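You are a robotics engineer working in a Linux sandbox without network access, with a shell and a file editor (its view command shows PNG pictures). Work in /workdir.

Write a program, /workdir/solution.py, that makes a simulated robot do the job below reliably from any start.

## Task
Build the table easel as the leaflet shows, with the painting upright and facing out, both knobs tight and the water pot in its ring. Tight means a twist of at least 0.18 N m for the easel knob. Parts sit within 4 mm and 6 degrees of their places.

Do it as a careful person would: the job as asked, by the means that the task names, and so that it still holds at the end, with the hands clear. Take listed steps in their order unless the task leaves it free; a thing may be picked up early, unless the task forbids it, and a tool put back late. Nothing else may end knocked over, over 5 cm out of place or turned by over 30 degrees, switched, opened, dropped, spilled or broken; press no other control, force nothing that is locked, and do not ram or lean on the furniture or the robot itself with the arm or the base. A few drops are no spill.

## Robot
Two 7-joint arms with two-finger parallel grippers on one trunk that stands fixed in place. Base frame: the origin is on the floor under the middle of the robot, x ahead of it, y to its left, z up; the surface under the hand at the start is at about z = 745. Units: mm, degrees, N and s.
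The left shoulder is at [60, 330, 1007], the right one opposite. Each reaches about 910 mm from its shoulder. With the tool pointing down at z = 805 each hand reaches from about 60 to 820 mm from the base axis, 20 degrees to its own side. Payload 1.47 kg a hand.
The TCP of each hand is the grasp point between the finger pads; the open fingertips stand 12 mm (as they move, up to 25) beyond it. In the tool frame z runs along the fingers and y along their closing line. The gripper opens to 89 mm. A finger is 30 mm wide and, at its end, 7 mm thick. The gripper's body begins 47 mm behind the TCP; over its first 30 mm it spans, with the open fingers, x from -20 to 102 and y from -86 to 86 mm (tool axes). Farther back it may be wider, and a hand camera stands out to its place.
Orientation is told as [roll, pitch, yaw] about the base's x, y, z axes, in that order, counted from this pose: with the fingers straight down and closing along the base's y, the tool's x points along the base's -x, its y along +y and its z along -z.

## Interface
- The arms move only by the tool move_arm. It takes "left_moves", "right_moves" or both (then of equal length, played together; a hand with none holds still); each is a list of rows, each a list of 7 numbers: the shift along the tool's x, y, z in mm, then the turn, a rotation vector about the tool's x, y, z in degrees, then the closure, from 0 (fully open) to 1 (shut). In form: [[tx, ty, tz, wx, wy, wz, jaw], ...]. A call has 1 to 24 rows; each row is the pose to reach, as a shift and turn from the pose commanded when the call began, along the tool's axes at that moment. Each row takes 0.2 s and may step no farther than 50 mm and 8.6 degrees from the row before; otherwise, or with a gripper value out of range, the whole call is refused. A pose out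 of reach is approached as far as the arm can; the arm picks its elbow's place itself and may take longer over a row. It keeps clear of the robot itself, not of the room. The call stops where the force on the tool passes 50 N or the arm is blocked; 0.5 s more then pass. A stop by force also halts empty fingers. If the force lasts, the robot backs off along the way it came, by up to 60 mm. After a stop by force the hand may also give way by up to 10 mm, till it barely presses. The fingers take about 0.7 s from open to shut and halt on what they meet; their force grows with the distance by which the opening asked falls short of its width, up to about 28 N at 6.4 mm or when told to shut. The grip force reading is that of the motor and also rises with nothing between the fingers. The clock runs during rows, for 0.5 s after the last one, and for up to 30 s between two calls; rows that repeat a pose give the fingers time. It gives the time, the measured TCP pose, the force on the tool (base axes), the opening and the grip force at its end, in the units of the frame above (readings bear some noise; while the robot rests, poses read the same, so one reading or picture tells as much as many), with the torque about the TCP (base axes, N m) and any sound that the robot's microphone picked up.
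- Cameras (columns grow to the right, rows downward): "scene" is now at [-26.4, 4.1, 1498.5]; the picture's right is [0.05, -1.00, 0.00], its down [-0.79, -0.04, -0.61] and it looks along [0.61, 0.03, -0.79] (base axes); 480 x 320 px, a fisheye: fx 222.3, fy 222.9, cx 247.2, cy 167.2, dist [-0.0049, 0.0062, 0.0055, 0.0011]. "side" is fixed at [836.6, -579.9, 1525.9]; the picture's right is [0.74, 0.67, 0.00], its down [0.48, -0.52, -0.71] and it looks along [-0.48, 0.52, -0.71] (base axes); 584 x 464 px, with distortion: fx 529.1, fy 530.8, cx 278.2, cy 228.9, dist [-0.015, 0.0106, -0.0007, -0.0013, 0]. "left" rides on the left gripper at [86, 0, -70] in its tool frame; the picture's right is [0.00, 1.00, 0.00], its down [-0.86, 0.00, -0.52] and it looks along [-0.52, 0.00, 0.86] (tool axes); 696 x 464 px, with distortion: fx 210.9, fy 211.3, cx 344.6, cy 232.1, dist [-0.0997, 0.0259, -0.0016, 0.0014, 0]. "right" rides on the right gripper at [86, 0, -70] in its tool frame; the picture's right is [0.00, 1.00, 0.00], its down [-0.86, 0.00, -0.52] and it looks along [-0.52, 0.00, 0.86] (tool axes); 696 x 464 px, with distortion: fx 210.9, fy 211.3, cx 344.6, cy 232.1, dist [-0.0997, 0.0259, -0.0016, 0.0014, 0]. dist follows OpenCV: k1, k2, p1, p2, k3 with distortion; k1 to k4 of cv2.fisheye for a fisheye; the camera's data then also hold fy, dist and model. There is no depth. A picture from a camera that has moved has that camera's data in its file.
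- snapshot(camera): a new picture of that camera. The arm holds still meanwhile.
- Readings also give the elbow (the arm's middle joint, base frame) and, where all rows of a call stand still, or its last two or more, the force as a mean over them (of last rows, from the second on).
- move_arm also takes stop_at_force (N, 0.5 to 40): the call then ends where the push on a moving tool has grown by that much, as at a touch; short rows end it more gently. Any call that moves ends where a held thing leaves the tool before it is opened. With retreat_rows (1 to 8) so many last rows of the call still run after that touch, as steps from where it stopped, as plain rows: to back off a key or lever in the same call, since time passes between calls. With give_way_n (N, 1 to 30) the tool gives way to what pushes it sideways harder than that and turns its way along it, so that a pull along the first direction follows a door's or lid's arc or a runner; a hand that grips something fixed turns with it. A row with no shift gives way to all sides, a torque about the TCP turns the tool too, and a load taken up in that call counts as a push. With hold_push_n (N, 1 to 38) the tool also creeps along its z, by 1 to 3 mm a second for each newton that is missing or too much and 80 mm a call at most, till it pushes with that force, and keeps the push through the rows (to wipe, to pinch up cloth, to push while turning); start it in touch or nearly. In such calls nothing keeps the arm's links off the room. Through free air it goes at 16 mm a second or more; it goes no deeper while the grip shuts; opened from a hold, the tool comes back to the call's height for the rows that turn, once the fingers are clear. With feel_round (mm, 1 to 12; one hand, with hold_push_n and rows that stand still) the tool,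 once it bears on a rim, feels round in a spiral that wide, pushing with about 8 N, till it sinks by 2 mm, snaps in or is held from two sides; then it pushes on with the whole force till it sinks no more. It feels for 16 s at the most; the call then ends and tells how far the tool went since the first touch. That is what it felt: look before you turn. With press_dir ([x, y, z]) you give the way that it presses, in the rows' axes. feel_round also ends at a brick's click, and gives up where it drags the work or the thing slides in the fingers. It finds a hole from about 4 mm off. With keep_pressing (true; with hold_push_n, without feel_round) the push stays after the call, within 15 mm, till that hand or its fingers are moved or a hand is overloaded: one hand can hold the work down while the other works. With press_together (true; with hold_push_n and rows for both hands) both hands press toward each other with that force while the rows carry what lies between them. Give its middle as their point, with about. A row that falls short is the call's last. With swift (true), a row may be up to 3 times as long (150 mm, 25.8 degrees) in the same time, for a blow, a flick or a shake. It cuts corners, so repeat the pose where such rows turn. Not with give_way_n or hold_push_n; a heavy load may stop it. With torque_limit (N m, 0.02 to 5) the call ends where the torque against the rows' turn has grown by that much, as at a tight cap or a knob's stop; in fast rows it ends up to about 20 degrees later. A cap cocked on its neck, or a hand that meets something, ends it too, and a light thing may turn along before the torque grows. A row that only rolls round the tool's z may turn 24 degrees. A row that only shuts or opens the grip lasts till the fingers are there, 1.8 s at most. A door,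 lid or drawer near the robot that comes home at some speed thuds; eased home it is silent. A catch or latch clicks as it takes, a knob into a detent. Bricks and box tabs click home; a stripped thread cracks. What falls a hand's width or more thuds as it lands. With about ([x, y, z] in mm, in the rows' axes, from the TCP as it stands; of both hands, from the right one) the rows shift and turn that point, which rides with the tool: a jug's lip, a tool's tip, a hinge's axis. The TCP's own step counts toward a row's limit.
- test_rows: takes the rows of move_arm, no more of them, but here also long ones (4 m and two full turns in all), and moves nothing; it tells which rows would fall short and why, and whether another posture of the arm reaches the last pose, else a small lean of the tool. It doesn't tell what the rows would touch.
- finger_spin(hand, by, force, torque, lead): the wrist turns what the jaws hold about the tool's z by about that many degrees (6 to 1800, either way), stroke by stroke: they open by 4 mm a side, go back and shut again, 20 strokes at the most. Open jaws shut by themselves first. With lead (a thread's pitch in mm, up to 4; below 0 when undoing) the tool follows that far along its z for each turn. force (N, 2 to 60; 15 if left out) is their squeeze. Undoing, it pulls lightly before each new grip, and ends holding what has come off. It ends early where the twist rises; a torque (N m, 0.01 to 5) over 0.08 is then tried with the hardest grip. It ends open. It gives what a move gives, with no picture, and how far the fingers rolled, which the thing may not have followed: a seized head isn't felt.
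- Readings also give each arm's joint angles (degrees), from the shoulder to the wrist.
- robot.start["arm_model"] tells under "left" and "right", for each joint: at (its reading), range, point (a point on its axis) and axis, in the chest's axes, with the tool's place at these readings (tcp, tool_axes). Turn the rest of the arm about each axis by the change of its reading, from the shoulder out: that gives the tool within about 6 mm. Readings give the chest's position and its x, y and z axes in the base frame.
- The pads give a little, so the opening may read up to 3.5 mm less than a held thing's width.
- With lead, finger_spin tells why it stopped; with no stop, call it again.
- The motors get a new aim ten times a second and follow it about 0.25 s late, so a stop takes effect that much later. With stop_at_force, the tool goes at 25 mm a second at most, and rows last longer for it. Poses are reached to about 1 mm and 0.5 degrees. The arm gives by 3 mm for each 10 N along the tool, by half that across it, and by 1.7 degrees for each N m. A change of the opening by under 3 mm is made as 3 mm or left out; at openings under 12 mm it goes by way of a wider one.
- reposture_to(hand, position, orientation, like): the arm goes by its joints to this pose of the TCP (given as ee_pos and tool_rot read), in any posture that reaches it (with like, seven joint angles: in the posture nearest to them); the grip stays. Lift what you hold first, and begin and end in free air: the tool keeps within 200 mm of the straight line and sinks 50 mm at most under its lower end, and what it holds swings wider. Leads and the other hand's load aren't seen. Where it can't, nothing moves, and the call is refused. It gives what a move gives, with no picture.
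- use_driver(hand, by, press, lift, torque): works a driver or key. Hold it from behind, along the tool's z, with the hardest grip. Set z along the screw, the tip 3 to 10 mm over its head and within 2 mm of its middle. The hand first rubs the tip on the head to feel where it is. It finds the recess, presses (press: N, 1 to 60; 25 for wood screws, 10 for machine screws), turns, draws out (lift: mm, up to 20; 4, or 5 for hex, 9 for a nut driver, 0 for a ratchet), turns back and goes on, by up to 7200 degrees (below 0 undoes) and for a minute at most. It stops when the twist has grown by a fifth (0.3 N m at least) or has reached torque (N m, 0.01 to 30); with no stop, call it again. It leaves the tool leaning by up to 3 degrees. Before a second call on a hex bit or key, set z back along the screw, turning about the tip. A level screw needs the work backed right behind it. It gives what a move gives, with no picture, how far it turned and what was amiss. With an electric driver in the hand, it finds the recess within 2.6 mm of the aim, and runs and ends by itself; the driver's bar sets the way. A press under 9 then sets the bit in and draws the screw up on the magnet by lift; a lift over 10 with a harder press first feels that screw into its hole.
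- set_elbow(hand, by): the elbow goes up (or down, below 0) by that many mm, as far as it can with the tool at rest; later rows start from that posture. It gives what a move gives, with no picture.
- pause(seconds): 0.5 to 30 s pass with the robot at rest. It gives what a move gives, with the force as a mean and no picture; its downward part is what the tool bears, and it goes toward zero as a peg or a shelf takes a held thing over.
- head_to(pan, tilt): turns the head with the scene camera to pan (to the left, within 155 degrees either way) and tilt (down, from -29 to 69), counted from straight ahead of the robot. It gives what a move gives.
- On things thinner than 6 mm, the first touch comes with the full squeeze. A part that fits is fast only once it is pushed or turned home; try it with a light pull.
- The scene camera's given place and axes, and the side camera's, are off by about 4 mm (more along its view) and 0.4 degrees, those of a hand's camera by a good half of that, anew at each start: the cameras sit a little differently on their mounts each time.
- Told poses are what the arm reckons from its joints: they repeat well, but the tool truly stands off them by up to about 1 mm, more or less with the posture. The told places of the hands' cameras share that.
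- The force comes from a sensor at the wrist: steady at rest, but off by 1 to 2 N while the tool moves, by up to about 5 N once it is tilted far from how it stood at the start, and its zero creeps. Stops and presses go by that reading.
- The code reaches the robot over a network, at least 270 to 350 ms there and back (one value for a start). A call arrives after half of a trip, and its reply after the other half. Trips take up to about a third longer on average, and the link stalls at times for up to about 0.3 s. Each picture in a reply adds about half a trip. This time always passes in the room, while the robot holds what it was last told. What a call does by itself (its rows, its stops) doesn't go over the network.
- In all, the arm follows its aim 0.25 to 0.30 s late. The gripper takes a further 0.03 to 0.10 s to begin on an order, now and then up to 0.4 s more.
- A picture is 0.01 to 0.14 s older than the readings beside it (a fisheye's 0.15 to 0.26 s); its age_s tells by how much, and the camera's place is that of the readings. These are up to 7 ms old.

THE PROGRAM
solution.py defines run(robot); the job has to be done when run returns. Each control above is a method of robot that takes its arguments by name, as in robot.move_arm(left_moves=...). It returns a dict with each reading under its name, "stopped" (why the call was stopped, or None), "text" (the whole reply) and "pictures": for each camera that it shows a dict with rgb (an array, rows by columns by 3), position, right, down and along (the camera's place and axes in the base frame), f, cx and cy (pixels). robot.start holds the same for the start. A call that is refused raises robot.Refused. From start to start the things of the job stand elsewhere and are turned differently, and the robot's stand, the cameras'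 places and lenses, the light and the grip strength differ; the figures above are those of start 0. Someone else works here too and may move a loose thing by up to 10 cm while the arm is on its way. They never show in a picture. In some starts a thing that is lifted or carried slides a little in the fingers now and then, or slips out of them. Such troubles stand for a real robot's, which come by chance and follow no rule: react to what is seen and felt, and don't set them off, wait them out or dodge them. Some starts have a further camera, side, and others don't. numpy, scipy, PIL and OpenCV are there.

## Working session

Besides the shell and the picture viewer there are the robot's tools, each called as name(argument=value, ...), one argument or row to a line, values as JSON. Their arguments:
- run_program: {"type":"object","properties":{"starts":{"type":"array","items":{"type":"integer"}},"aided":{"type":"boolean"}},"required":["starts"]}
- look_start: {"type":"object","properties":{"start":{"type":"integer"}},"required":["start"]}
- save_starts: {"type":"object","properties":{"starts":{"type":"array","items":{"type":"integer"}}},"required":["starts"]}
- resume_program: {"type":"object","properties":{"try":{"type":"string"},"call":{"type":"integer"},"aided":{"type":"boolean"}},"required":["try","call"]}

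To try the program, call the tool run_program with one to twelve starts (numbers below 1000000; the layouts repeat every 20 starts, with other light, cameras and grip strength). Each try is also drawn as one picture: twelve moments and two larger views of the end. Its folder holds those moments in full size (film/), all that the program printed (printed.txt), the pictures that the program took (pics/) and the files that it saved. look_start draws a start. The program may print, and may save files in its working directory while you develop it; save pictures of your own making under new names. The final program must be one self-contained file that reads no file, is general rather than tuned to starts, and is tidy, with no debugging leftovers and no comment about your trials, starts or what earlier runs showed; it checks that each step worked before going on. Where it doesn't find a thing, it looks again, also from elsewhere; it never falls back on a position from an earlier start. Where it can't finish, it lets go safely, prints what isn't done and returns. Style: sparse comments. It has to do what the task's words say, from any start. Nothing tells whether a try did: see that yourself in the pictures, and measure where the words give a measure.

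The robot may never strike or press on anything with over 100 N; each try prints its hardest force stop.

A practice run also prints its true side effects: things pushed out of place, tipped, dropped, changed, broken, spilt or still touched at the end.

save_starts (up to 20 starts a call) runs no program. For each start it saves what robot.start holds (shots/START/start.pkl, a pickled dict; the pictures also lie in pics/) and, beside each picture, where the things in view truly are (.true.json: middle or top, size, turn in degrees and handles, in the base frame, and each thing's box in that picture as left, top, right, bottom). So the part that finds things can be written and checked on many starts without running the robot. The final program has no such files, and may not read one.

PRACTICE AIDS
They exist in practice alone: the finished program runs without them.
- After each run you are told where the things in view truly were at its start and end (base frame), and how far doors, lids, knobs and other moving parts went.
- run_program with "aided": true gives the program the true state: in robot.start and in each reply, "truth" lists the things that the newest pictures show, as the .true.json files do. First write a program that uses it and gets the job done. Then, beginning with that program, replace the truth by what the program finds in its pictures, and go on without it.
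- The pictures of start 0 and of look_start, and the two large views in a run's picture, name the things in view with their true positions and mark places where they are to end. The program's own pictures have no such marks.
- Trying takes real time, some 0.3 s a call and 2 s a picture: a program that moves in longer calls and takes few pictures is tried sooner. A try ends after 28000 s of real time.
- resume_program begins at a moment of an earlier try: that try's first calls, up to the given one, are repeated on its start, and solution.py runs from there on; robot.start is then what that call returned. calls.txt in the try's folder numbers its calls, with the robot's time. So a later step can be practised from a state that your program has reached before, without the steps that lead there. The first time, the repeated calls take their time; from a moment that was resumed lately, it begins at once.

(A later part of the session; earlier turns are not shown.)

```bash
cd /workdir; ls; ls dev dev/src; wc -l dev/src/*.py dev/*.py
```

```text
__pycache__
dev
pics
runs
shots
solution.py
start0
tr.py
dev:
dv.py
e1.py
e2.py
e3.py
e4.py
e5.py
e6.py
ex.py
lib0.py
meas.py
mk.sh
src
t1.py
t2.py
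t3.py
viz.py

dev/src:
a_geometry.py
b_shapes.py
c_parts.py
d_views.py
  111 dev/src/a_geometry.py
  129 dev/src/b_shapes.py
   23 dev/src/c_parts.py
  152 dev/src/d_views.py
   45 dev/dv.py
   22 dev/e1.py
   17 dev/e2.py
   20 dev/e3.py
   48 dev/e4.py
   27 dev/e5.py
   21 dev/e6.py
   65 dev/ex.py
   45 dev/lib0.py
   20 dev/meas.py
   15 dev/t1.py
   17 dev/t2.py
   17 dev/t3.py
   29 dev/viz.py
  823 total
```

```bash
cd /workdir; cat dev/src/*.py
```

```text
"""Builds the table easel: looks with the hand cameras, fits the parts by sight and by feel."""
import itertools

import cv2
import numpy as np
from scipy import fft, ndimage
from scipy.spatial.transform import Rotation

HANDS = ("left", "right")
EX, EY, EZ = np.eye(3)


# ---------------------------------------------------------------- geometry (4 x 4 poses, mm, degrees)

def shift(x=0.0, y=0.0, z=0.0):
    pose = np.eye(4)
    pose[:3, 3] = x, y, z
    return pose


def turn(axis, degrees=1.0):
    pose = np.eye(4)
    pose[:3, :3] = cv2.Rodrigues(np.radians(degrees) * np.asarray(axis, float))[0]
    return pose


def inverse(pose):
    return np.linalg.inv(pose)


def apply(pose, points):
    return np.asarray(points, float) @ pose[:3, :3].T + pose[:3, 3]


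def placed(pose, position):
    pose = pose.copy()
    pose[:3, 3] = position
    return pose


def raised(pose, height):
    return shift(z=height) @ pose


def flat(position, yaw):
    return placed(turn(EZ, yaw), position)


def length(vectors):
    return np.linalg.norm(vectors, axis=-1)


def unit(vectors):
    return vectors / np.maximum(length(vectors), 1e-9)[..., None]


def wrap(angle, period=360.0):
    return (angle + period / 2) % period - period / 2


def heading(vector):
    return np.degrees(np.arctan2(vector[1], vector[0]))


def yaw_of(pose):
    return heading(pose[:3, 0])


def tilt_of(pose):
    return np.degrees(np.arccos(np.clip(pose[2, 2], -1, 1)))


def turn_vector(pose):
    return Rotation.from_matrix(pose[:3, :3]).as_rotvec(degrees=True)


def distance(a, b):
    return length(a[:3, 3] - b[:3, 3])


def angle_between(a, b):
    return length(turn_vector(inverse(a) @ b))


def blend(a, b, share):
    return placed(a @ turn(turn_vector(inverse(a) @ b), share), a[:3, 3] + share * (b[:3, 3] - a[:3, 3]))


def twist(step):
    return placed(turn(step[3:], np.degrees(1.0)), step[:3])


def untwist(pose):
    return np.r_[pose[:3, 3], np.radians(turn_vector(pose))]


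def aligning(a, b):
    """The least turn that takes direction a to direction b."""
    axis = np.cross(a, b)
    return turn(unit(axis), np.degrees(np.arctan2(length(axis), np.dot(a, b))))


def about(point, rotation):
    return shift(*point) @ rotation @ shift(*-np.asarray(point, float))


DOWN = turn(EY, 180)


def tool_pose(position, yaw, pitch=0.0):
    return flat(position, yaw) @ turn(EY, pitch) @ DOWN


# ---------------------------------------------------------------- shapes

def box(x0, x1, y0, y1, z0, z1):
    return np.array([[min(x0, x1), min(y0, y1), z0], [max(x0, x1), max(y0, y1), z1]], float)


def pierced(solid, *holes):
    """The boxes that are left of a box when the holes are cut out."""
    pieces = [solid]
    for hole in holes:
        rest = []
        for piece in pieces:
            if (piece[0] >= hole[1]).any() or (piece[1] <= hole[0]).any():
                rest.append(piece)
                continue
            piece = piece.copy()
            for axis, side in itertools.product((2, 1, 0), (0, 1)):
                if piece[0, axis] < hole[side, axis] < piece[1, axis]:
                    rest.append(piece.copy())
                    rest[-1][1 - side, axis] = piece[side, axis] = hole[side, axis]
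        pieces = rest
    return pieces


def square(x, y, size, z0=-99.0, z1=999.0):
    return box(x - size / 2, x + size / 2, y - size / 2, y + size / 2, z0, z1)


def inside(boxes, points):
    return ((points[:, None] > boxes[:, 0]) & (points[:, None] < boxes[:, 1])).all(2).any(1)


def crossing(boxes, points, eye):
    """Which of the sight lines from the points to the eye pass through a box."""
    ray = eye - points
    ray = np.where(np.abs(ray) < 1e-9, 1e-9, ray)[:, None]
    a, b = (boxes[:, 0] - points[:, None]) / ray, (boxes[:, 1] - points[:, None]) / ray
    near, far = np.minimum(a, b).max(2), np.maximum(a, b).min(2)
    return ((near < far) & (far > 0) & (near < 1)).any(1)


class Shape:
    """Boxes, upright cylinders (x, y, radius, z0, z1) and flat rims (x, y, radius, z, facing up or down).

    The last cylinder may end in a dome of the given height. Fillers are boxes that show no edges.
    """

    def __init__(self, boxes=(), cylinders=(), rims=(), dome=0.0, fillers=(), spacing=3.0):
        self.boxes = np.array(boxes, float).reshape(-1, 2, 3)
        self.opaque = np.array(list(boxes) + list(fillers), float).reshape(-1, 2, 3)
        self.cylinders, self.dome, self.spacing = cylinders, dome, spacing
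        self.hull = np.array(list(self.opaque) + [square(x, y, 2 * r, a, b) for x, y, r, a, b in cylinders])
        self.hull[-1, 1, 2] += dome
        self.bounds = np.array([self.hull[:, 0].min(0), self.hull[:, 1].max(0)])
        self.middle = self.bounds.mean(0)
        rims = list(rims) + [(x, y, r, z, up) for x, y, r, a, b in cylinders for z, up in ((a, -1), (b, 1))]
        rims = rims[:-1] if dome else rims
        edges = [self.box_edges(axis) for axis in range(3) if len(self.boxes)] + [self.rim(*rim) for rim in rims]
        self.points, self.tangents, self.outward = (np.concatenate(part) for part in zip(*edges))

    def box_edges(self, axis):
        u, v = (axis + 1) % 3, (axis + 2) % 3
        quarters = np.zeros((4, 3))
        quarters[:, [u, v]] = list(itertools.product((-1, 1), repeat=2))
        cuts = np.unique(self.boxes[:, :, axis])
        points, outward = [], []
        for line in sorted({(b[i, u], b[j, v]) for b in self.boxes for i in (0, 1) for j in (0, 1)}):
            probes = np.zeros((len(cuts) - 1, 3))
            probes[:, [u, v]], probes[:, axis] = line, (cuts[1:] + cuts[:-1]) / 2
            filled = np.array([inside(self.boxes, probes + 0.01 * q) for q in quarters]).T
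            for pattern, run in itertools.groupby(range(len(probes)), lambda i: tuple(filled[i])):
                run = list(run)
                start, end = cuts[run[0]], cuts[run[-1] + 1]
                if sum(pattern) % 2 and end - start > 3:
                    count = max(1, round((end - start) / self.spacing) - 1)
                    for along in np.linspace(start, end, count + 2)[1:-1]:
                        points.append(np.where(np.arange(3) == axis, along, probes[0]))
                        outward.append(-quarters[list(pattern)].sum(0))
        points = np.reshape(points, (-1, 3))
        return points, np.tile(np.eye(3)[axis], (len(points), 1)), np.reshape(outward, (-1, 3))

    def rim(self, x, y, radius, z, up):
        angles = np.linspace(0, 2 * np.pi, max(12, int(2 * np.pi * radius / self.spacing)), endpoint=False)
        radial = np.c_[np.cos(angles), np.sin(angles), 0 * angles]
        return [x, y, z] + radius * radial, np.cross(EZ, radial), radial + up * EZ

    def hides(self, points, eye, margin=0.0):
        hidden = crossing(self.opaque + [[-margin], [margin]], points, eye)
        ray = eye - points
        ray[np.abs(ray) < 1e-9] = 1e-9
        for x, y, radius, z0, z1 in self.cylinders:
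            offset = points[:, :2] - [x, y]
            a, b = (ray[:, :2] ** 2).sum(1), (ray[:, :2] * offset).sum(1)
            root = np.sqrt(np.maximum(b * b - a * ((offset ** 2).sum(1) - (radius + margin) ** 2), 0))
            ends = np.sort((np.array([[z0 - margin], [z1 + margin]]) - points[:, 2]) / ray[:, 2], axis=0)
            near, far = np.maximum((-b - root) / a, ends[0]), np.minimum((-b + root) / a, ends[1])
            hidden |= (near < far) & (far > 0) & (near < 1)
        return hidden

    def outline(self, eye):
        """Points and tangents of the edges that show from the eye."""
        parts = [(self.points, self.tangents, self.outward)]
        for x, y, radius, z0, z1 in self.cylinders:
            toward = (eye - [x, y, 0]) * [1, 1, 0]
            cosine = radius / max(length(toward), 1e-6)
            if cosine < 0.9:
                heights = np.linspace(z0, z1, max(3, round((z1 - z0) / self.spacing) + 1))[1:-1]
                for side in (-1, 1):
                    radial = cosine * unit(toward) + side * np.sqrt(1 - cosine ** 2) * np.cross(EZ, unit(toward))
                    points = [x, y, 0] + radius * radial + heights[:, None] * EZ
                    parts.append((points, 0 * points + EZ, 0 * points + radial))
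        if self.dome:
            parts.append(self.dome_outline(eye))
        points, tangents, outward = (np.concatenate(part) for part in zip(*parts))
        shown = ~self.hides(points + 0.05 * outward, eye)
        return points[shown], tangents[shown]

    def dome_outline(self, eye):
        x, y, radius, _, z = self.cylinders[-1]
        scale = np.array([radius, radius, self.dome])
        toward = (eye - [x, y, z]) / scale
        depth = min(1 / length(toward), 0.9)
        circle, tangents, _ = self.rim(0, 0, radius, 0, 0)
        facing = aligning(EZ, unit(toward))
        radial = apply(facing, circle / radius * np.sqrt(1 - depth ** 2) + depth * EZ)
        upper = radial[:, 2] > 0
        return ([x, y, z] + radial * scale)[upper], unit(apply(facing, tangents) * scale)[upper], radial[upper]


# ---------------------------------------------------------------- the kit (origins on the underside, front is -y)

SPAN, SOCKET_Y, RING_Y = 55.0, 14.0, -61.0
SIDES = (-1, 1)

BASE = Shape([piece for s in SIDES for piece in pierced(box(s * 39, s * 71, -89, 89, 0, 28),
                                                        square(s * SPAN, SOCKET_Y, 15.6, 6))]
             + [box(-39, 39, -89, 89, 0, 6), box(-39, 39, 54, 84, 0, 22), box(-39, 39, -86, -36, 0, 18)],
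             rims=[(0, RING_Y, 18, 18.5, 1)], spacing=4)
UPRIGHT = Shape([square(0, 0, 15, 0, 210), square(0, 0, 10, 217.9, 218)], [(0, 0, 2.9, 218, 237.5)],
                fillers=[square(0, 0, 12.5, 210, 214), square(0, 0, 10, 214, 218)])
RISER = Shape(pierced(square(0, 0, 32, 0, 22), square(0, 0, 16.5)), spacing=2)
LEDGE = Shape(pierced(box(-90, 90, -13, 18, 0, 24), *[square(s * SPAN, 0, 16.5) for s in SIDES])
              + [box(-90, 90, -38, -13, 0, 12), box(-90, 90, -38, -31, 0, 20)])
PAINTING = Shape([box(-75, 75, -7.5, 7.5, 0, 120)], spacing=4)
CLAMP = Shape(pierced(box(-75, 75, -13, 13, 5, 35), *[square(s * SPAN, 0, 16.5) for s in SIDES])
              + [box(-75, 75, -40, -13, 9, 18), box(-75, 75, -40, -35, 0, 18)])
RAIL = Shape([box(-75, 75, -12, 12, 0, 10)], rims=[(s * SPAN, 0, 3.75, z, up) for s in SIDES
                                                   for z, up in ((0, -1), (10, 1))])
KNOB = Shape(cylinders=[(0, 0, 9, 0, 4), (0, 0, 14, 4, 19)], dome=6, spacing=2)
POT = Shape(cylinders=[(0, 0, 17, 0, 36)], rims=[(0, 0, 14.5, 36, 1)])


# ---------------------------------------------------------------- pictures and edge fitting

class View:
    """A hand camera's picture. mount is a list that holds the camera's present correction."""

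    def __init__(self, picture, mount, hand=None):
        self.hand, self.mount, self.rgb = hand, mount, picture["rgb"]
        self.told = placed(np.eye(4), picture["position"])
        axes = np.column_stack([picture[name] for name in ("right", "down", "along")])
        self.told[:3, :3] = Rotation.from_matrix(axes).as_matrix()
        self.focal = np.array([picture["f"], picture.get("fy", picture["f"])])
        self.centre = np.array([picture["cx"], picture["cy"]])
        self.dist = np.array(picture.get("dist", np.zeros(5)), float)
        self.image = cv2.GaussianBlur(self.rgb.astype(np.float32), (0, 0), 0.6)
        self.nudge = np.eye(4)
        self.blockers = []

    @property
    def pose(self):
        return self.told @ self.mount[0] @ self.nudge

    @property
    def eye(self):
        return self.pose[:3, 3]

    def project(self, points):
        local = apply(inverse(self.pose), points)
        depth = np.maximum(local[..., 2], 1e-3)
        x, y = local[..., 0] / depth, local[..., 1] / depth
        k1, k2, p1, p2, k3 = self.dist
        r2 = np.minimum(x * x + y * y, 25)
        scale = 1 + r2 * (k1 + r2 * (k2 + r2 * k3))
        bent = [x * scale + 2 * p1 * x * y + p2 * (r2 + 2 * x * x), y * scale + p1 * (r2 + 2 * y * y) + 2 * p2 * x * y]
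        return np.clip(self.centre + self.focal * np.stack(bent, -1), -9000, 9000)

    def rays(self, pixels):
        bent = (np.reshape(pixels, (-1, 1, 2)) - self.centre) / self.focal
        straight = cv2.undistortPointsIter(bent, np.eye(3), self.dist, None, None, (cv2.TERM_CRITERIA_COUNT, 20, 0))
        return unit(np.c_[straight[:, 0], np.ones(len(bent))]) @ self.pose[:3, :3].T

    def at_height(self, pixels, z):
        rays = self.rays(pixels)
        return self.eye + rays * ((z - self.eye[2]) / rays[:, 2:])

    def sample(self, pixels, image=None):
        grid = np.asarray(pixels, np.float32).reshape(len(pixels), -1, 2)
        values = cv2.remap(self.image if image is None else image, grid, None, cv2.INTER_CUBIC,
                           borderMode=cv2.BORDER_REPLICATE)
        return values.reshape(pixels.shape[:-1] + values.shape[2:])

    def shows(self, points, others=()):
        pixels = self.project(points)
        shown = ((pixels > 4) & (pixels < np.array(self.rgb.shape[1::-1]) - 5)).all(-1)
        for shape, pose, margin in self.blockers + [(shape, pose, 1.0) for shape, pose in others]:
            back = inverse(pose)
            shown[shown] = ~shape.hides(apply(back, points[shown]), apply(back, self.eye), margin)
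        return shown


class Edges:
    """Where a view shows edges near the outline of a shape at a pose."""

    def __init__(self, view, shape, pose, reach, others=(), keep=None):
        points, tangents = shape.outline(apply(inverse(pose), view.eye))
        self.total = max(len(points), 1)
        shown = view.shows(apply(pose, points), others)
        points, tangents = points[shown], tangents[shown]
        pixels = view.project(apply(pose, points))
        along = view.project(apply(pose, points + tangents)) - pixels
        normals = unit(along)[:, ::-1] * [1, -1]
        gaps = pixels[None] - pixels[:, None]
        across = (gaps * normals[:, None]).sum(2)
        stretch = np.maximum(0.6 * shape.spacing * length(along), 1.0)
        beside = ((np.abs((gaps * unit(along)[:, None]).sum(2)) < stretch) & (np.abs(normals @ normals.T) > 0.8)
                  & (length(np.cross(points[None] - points[:, None], tangents[:, None])) > 1.4))
        above = np.where(beside & (across >= 0), across, 99).min(1, initial=99)
        below = np.where(beside & (across < 0), -across, 99).min(1, initial=99)
        chosen = (np.maximum(above, below) > 2.5) & (True if keep is None else keep(points))
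        self.view, self.points, self.normals = view, points[chosen], normals[chosen]
        self.weights = (np.clip(shape.spacing * length(along) / 3, 0, 1)
                        * np.clip(np.minimum(above, below) / 3.5, 0.4, 1) ** 3)[chosen]
        self.found, self.offsets, self.strength = pixels[chosen], np.zeros(chosen.sum()), np.zeros(chosen.sum())
        if chosen.any():
            self.search(reach, above[chosen], below[chosen])

    def search(self, reach, above, below):
        steps = np.arange(-np.ceil(reach) - 1.5, np.ceil(reach) + 1.6, 0.5)
        sideways = self.normals[:, ::-1] * [1, -1]
        grid = (self.found[:, None, None] + steps[:, None, None] * self.normals[:, None, None]
                + np.array([-1.3, 0, 1.3])[:, None] * sideways[:, None, None])
        colours = self.view.sample(grid)
        profile = colours.mean(2)
        change = profile[:, 2:] - profile[:, :-2]
        level = np.maximum(profile[:, 2:] + profile[:, :-2], 0) / 2 + 12
        tint = change - level * (change.sum(2) / level.sum(2))[..., None]
        slope = np.sqrt((change ** 2).mean(2) + 6 * (tint ** 2).mean(2))
        slant = np.sqrt(((colours[:, 2:-2, 2] - colours[:, 2:-2, 0]) ** 2).mean(2)) / 2.6
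        before, here, after, steps = slope[:, :-2], slope[:, 1:-1], slope[:, 2:], steps[2:-2]
        contrast = np.maximum(here - slant - 0.7, 0) / (level[:, 1:-1].mean(2) + 20)
        strength = contrast ** 2 / (contrast ** 2 + 0.04 ** 2) * ((here >= before) & (here > after))
        own = (steps < np.maximum(0.6 * above, 1.5)[:, None]) & (-steps < np.maximum(0.6 * below, 1.5)[:, None])
        merit = strength * contrast ** 0.3 * np.exp(-(steps / reach) ** 2) * np.where(own, 1, 0.4)
        best = np.arange(len(merit)), merit.argmax(1)
        bend = np.minimum(before[best] - 2 * here[best] + after[best], -1e-6)
        self.offsets = steps[best[1]] + np.clip(0.25 * (before[best] - after[best]) / bend, -0.3, 0.3)
        self.strength = strength[best]
        self.found = self.found + self.offsets[:, None] * self.normals

    def misses(self, pose):
        """How far each found edge lies from its place (pixels), and how that changes with a shift of its point."""
        world = apply(pose, self.points)
        pixels = self.view.project(world)
        gradient = ((self.view.project(world[:, None] + 0.1 * np.eye(3)) - pixels[:, None]) * self.normals[:, None])
        return ((self.found - pixels) * self.normals).sum(1), world, gradient.sum(2) * 10


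def leverage(pose, points, gradient):
    """Gradients by a shift of the points, turned into gradients by a twist of the pose."""
    rotation = pose[:3, :3]
    return np.c_[gradient @ rotation, np.cross(points - pose[:3, 3], gradient) @ rotation]


def slack(mm, degrees):
    return np.r_[np.broadcast_to(mm, 3), np.radians(np.broadcast_to(degrees, 3))]


LOOSE, RESTING, EDGE_NOISE = slack(20, 20), slack([20, 20, 1], [0.5, 0.5, 20]), 1.0


def fit(shape, pose, views, freedom=LOOSE, reaches=(6, 4, 2.5, 1.5), others=(), keep=None):
    """Moves the pose, as far as its freedom lets it, till the outline lies on edges in the views."""
    prior = pose
    for reach in reaches:
        found = [Edges(view, shape, pose, reach, others, keep) for view in views]
        for _ in range(3):
            normal, pull = np.diag(freedom ** -2.0), -untwist(inverse(prior) @ pose) / freedom ** 2
            for edges in found:
                miss, world, gradient = edges.misses(pose)
                rows = leverage(pose, world, gradient)
                weights = edges.weights * edges.strength / (1 + (miss / (0.4 * reach)) ** 2) ** 2 / EDGE_NOISE ** 2
                normal, pull = normal + rows.T @ (weights[:, None] * rows), pull + rows.T @ (weights * miss)
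            pose = pose @ twist(np.linalg.solve(normal, pull))
    return pose


def agreement(shape, pose, views, others=(), keep=None):
    """The share of the outline that the views bear out."""
    found = [Edges(view, shape, pose, 2, others, keep) for view in views]
    hits = sum((edges.weights * edges.strength * np.exp(-(edges.offsets / 1.2) ** 2)).sum() for edges in found)
    return hits / (sum(edges.weights.sum() for edges in found) + 1.5)
```

```bash
cd /workdir; cat dev/ex.py; cat dev/mk.sh; cat dev/e6.py; cat dev/dv.py; cat dev/viz.py; cat tr.py
```

```text
def reach_of_tips(width):
    return np.sqrt(55 ** 2 - (width / 2 - 8.9) ** 2) - 30

def hand_shape(width):
    tip, half = reach_of_tips(width), width / 2
    return Shape([box(-16, 16, s * half, s * (half + 14), tip - 40, tip) for s in SIDES]
                 + [box(-14, 14, s * (half - 6), s * (half + 46), -70, tip - 38) for s in SIDES]
                 + [box(-20, 32, -54, 54, -150, -42)], spacing=50)
import pickle
np.set_printoptions(suppress=True,linewidth=200,precision=2)
class A:
    def __init__(s,robot,h,S):
        s.r,s.h,s.S=robot,h,S; s.mount=[np.eye(4)]; s.aim=s.pose; s.jaw=max(0,1-s.get('width')/88.8) if s.get('grip_force')<5 else 1
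    def get(s,k): return np.array(s.S['last'][s.h+'_'+k])
    @property
    def pose(s):
        T=np.eye(4); T[:3,:3]=Rotation.from_euler('xyz',s.get('tool_rot'),degrees=True).as_matrix(); return placed(T@DOWN,s.get('ee_pos'))
    def play(s,poses,**kw):
        b=inverse(s.aim); rows=[[*map(float,(b@p)[:3,3]),*map(float,turn_vector(b@p)),float(s.jaw)] for p in poses]
        a=s.aim; r=s.S['last']=s.r.move_arm(**{s.h+'_moves':rows},**kw); s.aim=poses[-1]
        if r['stopped'] and "row's line" in r['stopped']:
            d=s.aim[:3,3]-a[:3,3]; s.aim=blend(a,s.aim,(s.pose-a)[:3,3]@d/(d@d))
        elif r['stopped'] or 'hold_push_n' in kw or 'give_way_n' in kw or distance(s.aim,s.pose)>6: s.aim=s.pose
        return r
    def go(s,*targets,step=40,**kw):
        poses=[s.aim]
        for t in targets:
            a=poses[-1]; n=max(1,int(np.ceil(max(distance(a,t)/step,angle_between(a,t)/8))))
            poses+=[blend(a,t,(i+1)/n) for i in range(n)]
        poses=poses[1:]
        for i in range(0,len(poses),24):
            r=s.play(poses[i:i+24],**kw)
            if r['stopped']: break
        return r
    def grip(s,w):
        s.jaw=float(np.clip(1-w/88.8,0,1)); return s.play([s.aim])
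    def say(s,tag,ref=None):
        r=s.S['last']; extra=[l for l in r['text'].split('\n') if not l.startswith(('left_','right_','chest','head','t:','left joints','right joints'))]
        p=s.pose
        print(r['t'],tag,(p[:3,3] if ref is None else p[:3,3]-ref[:3,3]),s.get('tool_rot'),'F',s.get('wrist_force'),'M',s.get('moment'),'w',s.get('width'),s.get('grip_force'),*[e[:230] for e in extra if 'as much as was asked' not in e],'TOUCH' if 'as much as was asked' in r['text'] else '')
    def view(s,name):
        r=s.r.snapshot(camera=s.h); p=dict(r['pictures'][s.h]); v=View(p,s.mount,s.h); v.tool=s.pose
        v.blockers=[(hand_shape(float(s.get('width'))),v.tool,2.5)]
        p['state']={k:x for k,x in s.S['last'].items() if k not in('pictures','text')}; p['truth']=r.get('truth'); p['mount']=s.mount[0]; p['hand']=s.h; p['aim']=s.aim
        pickle.dump(p,open(name+'.pkl','wb')); v.truth=r.get('truth'); return v
def tpose(truth,name,shape,i=0):
    t=sorted([t for t in truth if t['name']==name],key=lambda t:t['centre'][1])[i]
    return flat(t['centre'],t['yaw'])@shift(*-shape.middle)
def calib(arm,base,specs,tag):
    from scipy.optimize import least_squares
    V=[]
    for i,(y,pt,d) in enumerate(specs):
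        T=tool_pose([0,0,0],y,pt); arm.go(placed(T,apply(base,[0,0,14])-apply(T,np.array([86,0,-70])+d*np.array([-.517,0,.856])))); V.append(arm.view(f'{tag}{i}'))
    C=[inverse(v.pose)@fit(BASE,base,[v]) for v in V]
    pts=np.array([[55,14,28],[-55,14,28],[0,-61,20],[0,70,20.]])
    def res(x): return np.concatenate([(apply(v.told@twist(x[:6])@c,pts)-apply(base@twist(x[6:]),pts)).ravel()/.5 for v,c in zip(V,C)]+[x[:6]/slack(2,.25),x[9:11]/.001])
    r=least_squares(res,np.zeros(12)); arm.mount[0]=twist(r.x[:6]); base=base@twist(r.x[6:])
    print('calib',r.x[:3],np.degrees(r.x[3:6]),base[:3,3],yaw_of(base),r.fun.std()*.5)
    return base

B2=np.array([[0.1389257559932927, -0.9903027474417482, 0.00032051679702435593, 456.1811645644329], [0.9903027678382744, 0.13892566270450055, -0.00029707569421436893, -9.900347064643782], [0.0002496668677441485, 0.0003586801366378228, 0.9999999045075028, 745.0871078830754], [0.0, 0.0, 0.0, 1.0]]); M2=np.array([[0.9999985620283348, 0.0015087670116443483, -0.000774314772609986, -1.85726919569873], [-0.0015079571766583868, 0.9999983166074986, 0.0010453933816019897, -1.5416155116520458], [0.0007758907241826896, -0.0010442242448375535, 0.9999991537942973, -0.7325528729131117], [0.0, 0.0, 0.0, 1.0]])
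def lookpose(target,y,pt,d):
    T=tool_pose([0,0,0],y,pt); return placed(T,np.array(target)-apply(T,np.array([86,0,-70])+d*np.array([-.517,0,.856])))
#!/bin/bash
cd /workdir/dev; cat src/a_*.py src/b_*.py src/c_*.py src/d_*.py ex.py $1 > ../solution.py; python3 -m py_compile ../solution.py
def run(robot):
    S={'last':robot.pause(seconds=.5)}; L=A(robot,'left',S); R=A(robot,'right',S); base=B2; L.mount[0]=M2
    def tr(*names):
        print('   TRUTH',[(t['name'][-7:],t['centre'],t['yaw'],t['tilt']) for t in robot.snapshot(camera='side')['truth'] if t['name'].endswith(names)])
    G=tool_pose([0,0,20],180); t=base@shift(0,14,244)@G
    L.go(raised(t,20)); V=[]
    for i,y in enumerate((-45,45)):
        L.go(raised(t,20)@shift(-70,y,0)); V.append(L.view(f'st{i}'))
    for v in V:
        H=fit(RAIL,v.tool@inverse(G),[v],slack([3,1,3],[.5,2,.5])); v.blockers.append((RAIL,H,2)); h=inverse(v.tool)@H; print('inhand',h[:3,3],turn_vector(h@G))
    P=[fit(UPRIGHT,base@shift(55*s,14,6),V,slack([3,3,.5],[.5,.5,2]),(8,5,3,1.5),keep=lambda p:p[:,2]>203) for s in SIDES]
    tips=np.array([apply(p,[0,0,236]) for p in P]); print('tips',apply(inverse(base),tips))
    c=flat(tips.mean(0)+2*EZ,heading(tips[1]-tips[0])); t=c@inverse(h)
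    for d in [(0,0),(.8,0),(1.6,0),(-.8,0),(-1.6,0),(0,.8),(0,1.6),(0,-.8),(0,-1.6),(0,0)]:
        q=t@shift(*d,0)
        L.go(raised(q,6),raised(q,3)); L.go(raised(q,-5),step=1.5,stop_at_force=2.5); L.say(d,t); L.go(raised(q,3))
    L.go(raised(t,-25),step=2,stop_at_force=4); L.say('rail',t); L.grip(40); L.go(raised(t,40)); tr('rail','bar'); L.view('done')
    L.go(tool_pose([350,280,1060],90))
    g=tool_pose([489,-417,745+33],-180); R.jaw=.4; R.go(raised(g,200),raised(g,50)); R.view('k0'); R.go(g,step=15); R.grip(0); R.say('knob',g); R.view('k1'); R.go(raised(g,260)); R.view('k2')
    t=tool_pose(tips[0]+35*EZ,-180); R.go(raised(t,20),raised(t,4)); R.view('k3'); print(t.tolist())
    R.go(raised(t,-12),step=1.5,stop_at_force=2.5); R.say('touch',t); R.view('k4'); tr('knob')
import glob,sys,pickle,time
sys.path.insert(0,'/workdir/dev')
from viz import load,save,grid,rect,loadpic
for _f in sorted(glob.glob('/workdir/dev/src/*.py')): exec(compile(open(_f).read(),_f,'exec'))
np.set_printoptions(suppress=True,linewidth=200,precision=2)
def draw(view,items,s=3,pad=25,found=True,others=(),gamma=1):
    px=np.concatenate([view.project(apply(p,sh.points)) for sh,p in items])
    lo=np.maximum(px.min(0)-pad,0).astype(int); hi=np.minimum(px.max(0)+pad,view.rgb.shape[1::-1]).astype(int)
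    if (hi-lo<5).any(): return np.zeros((10,10,3),np.uint8)
    if s>20: s=s/max(hi-lo)
    im=cv2.resize(view.rgb[lo[1]:hi[1],lo[0]:hi[0]],None,fx=s,fy=s,interpolation=cv2.INTER_CUBIC)
    im=(255*(im/255.)**gamma).astype(np.uint8)
    f=lambda q: tuple(np.round(((q-lo+.5)*s-.5)*16).astype(int))
    for sh,p in items:
        e=Edges(view,sh,p,2.5,others)
        for q,m,st in zip(view.project(apply(p,e.points)),e.found,e.strength):
            if found and st>.3: cv2.line(im,f(q),f(m),(255,0,0),1,cv2.LINE_AA,4)
            cv2.circle(im,f(q),12,(0,255,0) if st>.3 else (0,120,255),-1,cv2.LINE_AA,4)
    return im
def lines(shape,vp,reach=3,minw=6):
    """per model edge: least-squares offset from (view,pose) pairs"""
    G={}
    for v,P in vp:
        e=Edges(v,shape,P,reach); miss,w,g=e.misses(P); g=g@P[:3,:3]
        for p,m,gg,st,wt in zip(e.points,miss,g,e.strength,e.weights):
            i=np.argmin(length(shape.points-p))
            if length(shape.points[i]-p)>1e-6: continue
            t=shape.tangents[i]; ax=np.argmax(abs(t))
            if abs(t[ax])<.99999: continue
            G.setdefault((ax,*[round(float(p[k]),1) if k!=ax else None for k in range(3)]),[]).append((*gg,m,st*wt))
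    for k,r in sorted(G.items(),key=lambda a:str(a[0])):
        r=np.array(r); w=r[:,4].copy()
        if w.sum()<minw: continue
        for _ in range(8):
            A=r[:,:3]; d=np.linalg.solve(A.T@(w[:,None]*A)+np.eye(3)*.05,A.T@(w*r[:,3])); res=r[:,3]-A@d; w=r[:,4]/(1+(res/.4)**2)
        print('xyz'[k[0]],[None if a is None else a for a in k[1:]],'->',[None if a is None else round(float(a+b),1) for a,b in zip(k[1:],d)],'n',int(w.sum()),'res',round(float(np.median(abs(res))),2))
if 'hand_shape' not in globals(): exec(open('/workdir/dev/ex.py').read().split('import pickle')[0])
def rd(st,h):
    T=np.eye(4); T[:3,:3]=Rotation.from_euler('xyz',st[h+'_tool_rot'],degrees=True).as_matrix(); return placed(T@DOWN,st[h+'_ee_pos'])
def lv(f,mount=None,h=None):
    p=load(f); h=h or p['hand']; v=View(p,mount or [p.get('mount',np.eye(4))],h); st=p['state']; v.tool=rd(st,h); v.state=st; v.truth=p.get('truth'); v.aim=p.get('aim')
    v.blockers=[(hand_shape(st[h+'_width']),v.tool,2.5)]; return v
def tpose(truth,name,shape,i=0):
    t=sorted([t for t in truth if t['name']==name],key=lambda t:t['centre'][1])[i]
    return flat(t['centre'],t['yaw'])@shift(*-shape.middle)
import numpy as np, cv2, pickle, sys, json
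def load(f): return pickle.load(open(f,'rb'))
def loadpic(f):
    p=json.load(open(f[:-4]+'.json')); p={k:(np.array(v) if isinstance(v,list) else v) for k,v in p.items()}
    p['rgb']=cv2.imread(f)[:,:,::-1].copy(); return p
def project(p,X):
    X=np.asarray(X,float); d=X-p['position']
    x,y,z=d@p['right'],d@p['down'],d@p['along']
    k=p['dist']
    if p['model']=='fisheye':
        r=np.hypot(x,y)+1e-9; th=np.arctan2(r,z); t2=th*th
        s=th*(1+t2*(k[0]+t2*(k[1]+t2*(k[2]+t2*k[3]))))/r
        a,b=x*s,y*s
    else:
        z=np.maximum(z,1e-3)
        x,y=x/z,y/z; r2=x*x+y*y; s=1+r2*(k[0]+r2*(k[1]+r2*k[4]))
        a=x*s+2*k[2]*x*y+k[3]*(r2+2*x*x); b=y*s+k[2]*(r2+2*y*y)+2*k[3]*x*y
    return np.stack([p['cx']+p['f']*a,p['cy']+p['fy']*b],-1)
def rect(p,o,eu,ev,w,h,s):
    u,v=np.meshgrid((np.arange(int(w*s))+.5)/s,(np.arange(int(h*s))+.5)/s)
    X=np.array(o,float)+u[...,None]*np.array(eu,float)+v[...,None]*np.array(ev,float)
    q=project(p,X).astype(np.float32)
    return cv2.remap(p['rgb'],q[...,0],q[...,1],cv2.INTER_CUBIC)
def save(n,im): cv2.imwrite(f'/workdir/pics/{n}.png' if '.' not in n else f'/workdir/pics/{n}',np.ascontiguousarray(im[...,::-1]) if im.ndim==3 else im)
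def grid(ims,c):
    h=max(i.shape[0] for i in ims); w=max(i.shape[1] for i in ims); r=(len(ims)+c-1)//c
    W=np.zeros((h*r,w*c,3),np.uint8)
    for k,i in enumerate(ims): W[(k//c)*h:(k//c)*h+i.shape[0],(k%c)*w:(k%c)*w+i.shape[1]]=i if i.ndim==3 else i[...,None]
    return W
import json,glob,pickle
def truth(s):
    out={}
    for f in sorted(glob.glob(f'shots/{s}/pics/*.true.json')):
        for t in json.load(open(f))['things']:
            out[(t['name'],tuple(t['centre']) if 'centre' in t else str(t))]=t
    return list(out.values())
if __name__=='__main__':
  for s in range(20):
    d=pickle.load(open(f'shots/{s}/start.pkl','rb'))
    print('==',s,list(d['pictures']),d['left_ee_pos'],d['left_tool_rot'],d['right_ee_pos'],d['right_tool_rot'],d['chest position'],d['head pan, tilt'], [ (p['rgb'].shape,p['f']) for p in d['pictures'].values()])
    for t in sorted(truth(s),key=lambda t:t['name']):
        print('   ',t['name'],[int(x) for x in t.get('centre')],[int(x) for x in t.get('size',[])],t.get('yaw'),t.get('tilt'),t.get('foot_top_z'))
```

```bash
cd /workdir; ls runs; ls runs/009_start2 runs/009_start2/film; tail -5 runs/009_start2/calls.txt; cat runs/009_start2/printed.txt | cut -c1-400
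```

```text
002_start0
003_start2
004_start2
005_start2
006_start2
007_start2
008_start2
009_start2
runs/009_start2:
calls.txt
done.pkl
film
film.png
k0.pkl
k1.pkl
k2.pkl
k3.pkl
k4.pkl
pics
printed.txt
solution.py
st0.pkl
st1.pkl

runs/009_start2/film:
00_257s.png
01_271s.png
02_286s.png
03_302s.png
04_318s.png
05_335s.png
06_353s.png
07_373s.png
08_394s.png
09_415s.png
10_441s.png
11_458s.png
290 453.8 s move_arm
291 454.1 s snapshot
292 457.0 s move_arm
293 457.3 s snapshot
294 457.8 s snapshot
inhand [-1.96  0.57 20.55] [0.01 0.4  0.08]
inhand [-1.49  0.55 20.19] [0.01 0.52 0.04]
tips [[-54.32  13.77 241.76]
 [ 55.16  13.82 241.7 ]]
386.8 (0, 0) [-0.24 -0.1  -5.2 ] [ -0.2  -0.3 -97.8] F [ 0.2 -0.1 -0.2] M [0.01 0.03 0.01] w 24.0 23.2 
391.2 (0.8, 0) [-0.04  0.6  -5.3 ] [ -0.1  -0.3 -97.8] F [ 0.2 -0.1 -0.3] M [0.   0.04 0.01] w 24.0 23.0 
395.7 (1.6, 0) [ 0.26  1.5  -5.1 ] [ -0.1  -0.3 -97.8] F [ 0.2  0.  -0.5] M [0.   0.02 0.01] w 24.0 23.3 
400.1 (-0.8, 0) [-0.24 -0.8  -5.1 ] [ -0.1  -0.3 -97.8] F [ 0.1  0.  -0.3] M [0.   0.01 0.  ] w 24.0 22.6 
404.6 (-1.6, 0) [-0.04 -1.6  -4.8 ] [ -0.1  -0.3 -97.8] F [ 0.1 -0.1 -0.4] M [0.01 0.01 0.01] w 24.0 23.1 
409.1 (0, 0.8) [ 0.86 -0.5  -5.3 ] [ -0.2  -0.3 -97.8] F [ 0.2 -0.2 -0.4] M [0.01 0.03 0.  ] w 24.0 23.7 
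413.5 (0, 1.6) [ 1.86 -0.2  -0.5 ] [ -0.2  -0.4 -97.8] F [0.2 0.  0.4] M [-0.04  0.03  0.  ] w 24.0 23.1 TOUCH
417.8 (0, -0.8) [-0.24  0.   -0.7 ] [ -0.2  -0.3 -97.8] F [ 0.3 -0.1 -0.5] M [0.02 0.03 0.  ] w 24.0 22.7 TOUCH
422.1 (0, -1.6) [-0.94 -0.1  -1.  ] [ -0.2  -0.3 -97.8] F [ 0.2 -0.1  0.2] M [0.04 0.03 0.  ] w 24.0 22.8 TOUCH
426.6 (0, 0) [-0.14 -0.3  -4.6 ] [ -0.2  -0.3 -97.8] F [ 0.4 -0.3 -0.7] M [0.04 0.05 0.  ] w 24.0 23.2 
431.4 rail [  0.26  -0.1  -22.6 ] [ -0.1  -0.5 -97.8] F [0.2 0.  2.9] M [-0.09  0.07 -0.01] w 24.0 23.2 
   TRUTH [('amp bar', [456.0, -10.0, 937.0], 82.0, 3), ('ad rail', [442.0, -8.0, 972.0], 82.0, 0)]
447.4 knob [ 0.3 -0.5 -0.2] [ -0.2   0.  179.9] F [0.1 0.  0.3] M [-0.02  0.02 -0.01] w 28.0 22.5 
[[1.0, 1.2246467991473532e-16, -1.2246467991473532e-16, 435.0712028616571], [1.2246467991473532e-16, -1.0, -1.4997597826618576e-32, -61.85131344253446], [-1.2246467991473532e-16, 0.0, -1.0, 1021.8406579902455], [0.0, 0.0, 0.0, 1.0]]
457.0 touch [ 0.23  0.35 -6.24] [  0.1   0.  179.9] F [ 0.3 -0.3  0.7] M [0.06 0.03 0.01] w 28.0 23.0 TOUCH
   TRUTH [('el knob', [436.0, -62.0, 995.0], 158.0, 0), ('el knob', [329.0, -427.0, 757.0], 77.0, 180)]
```

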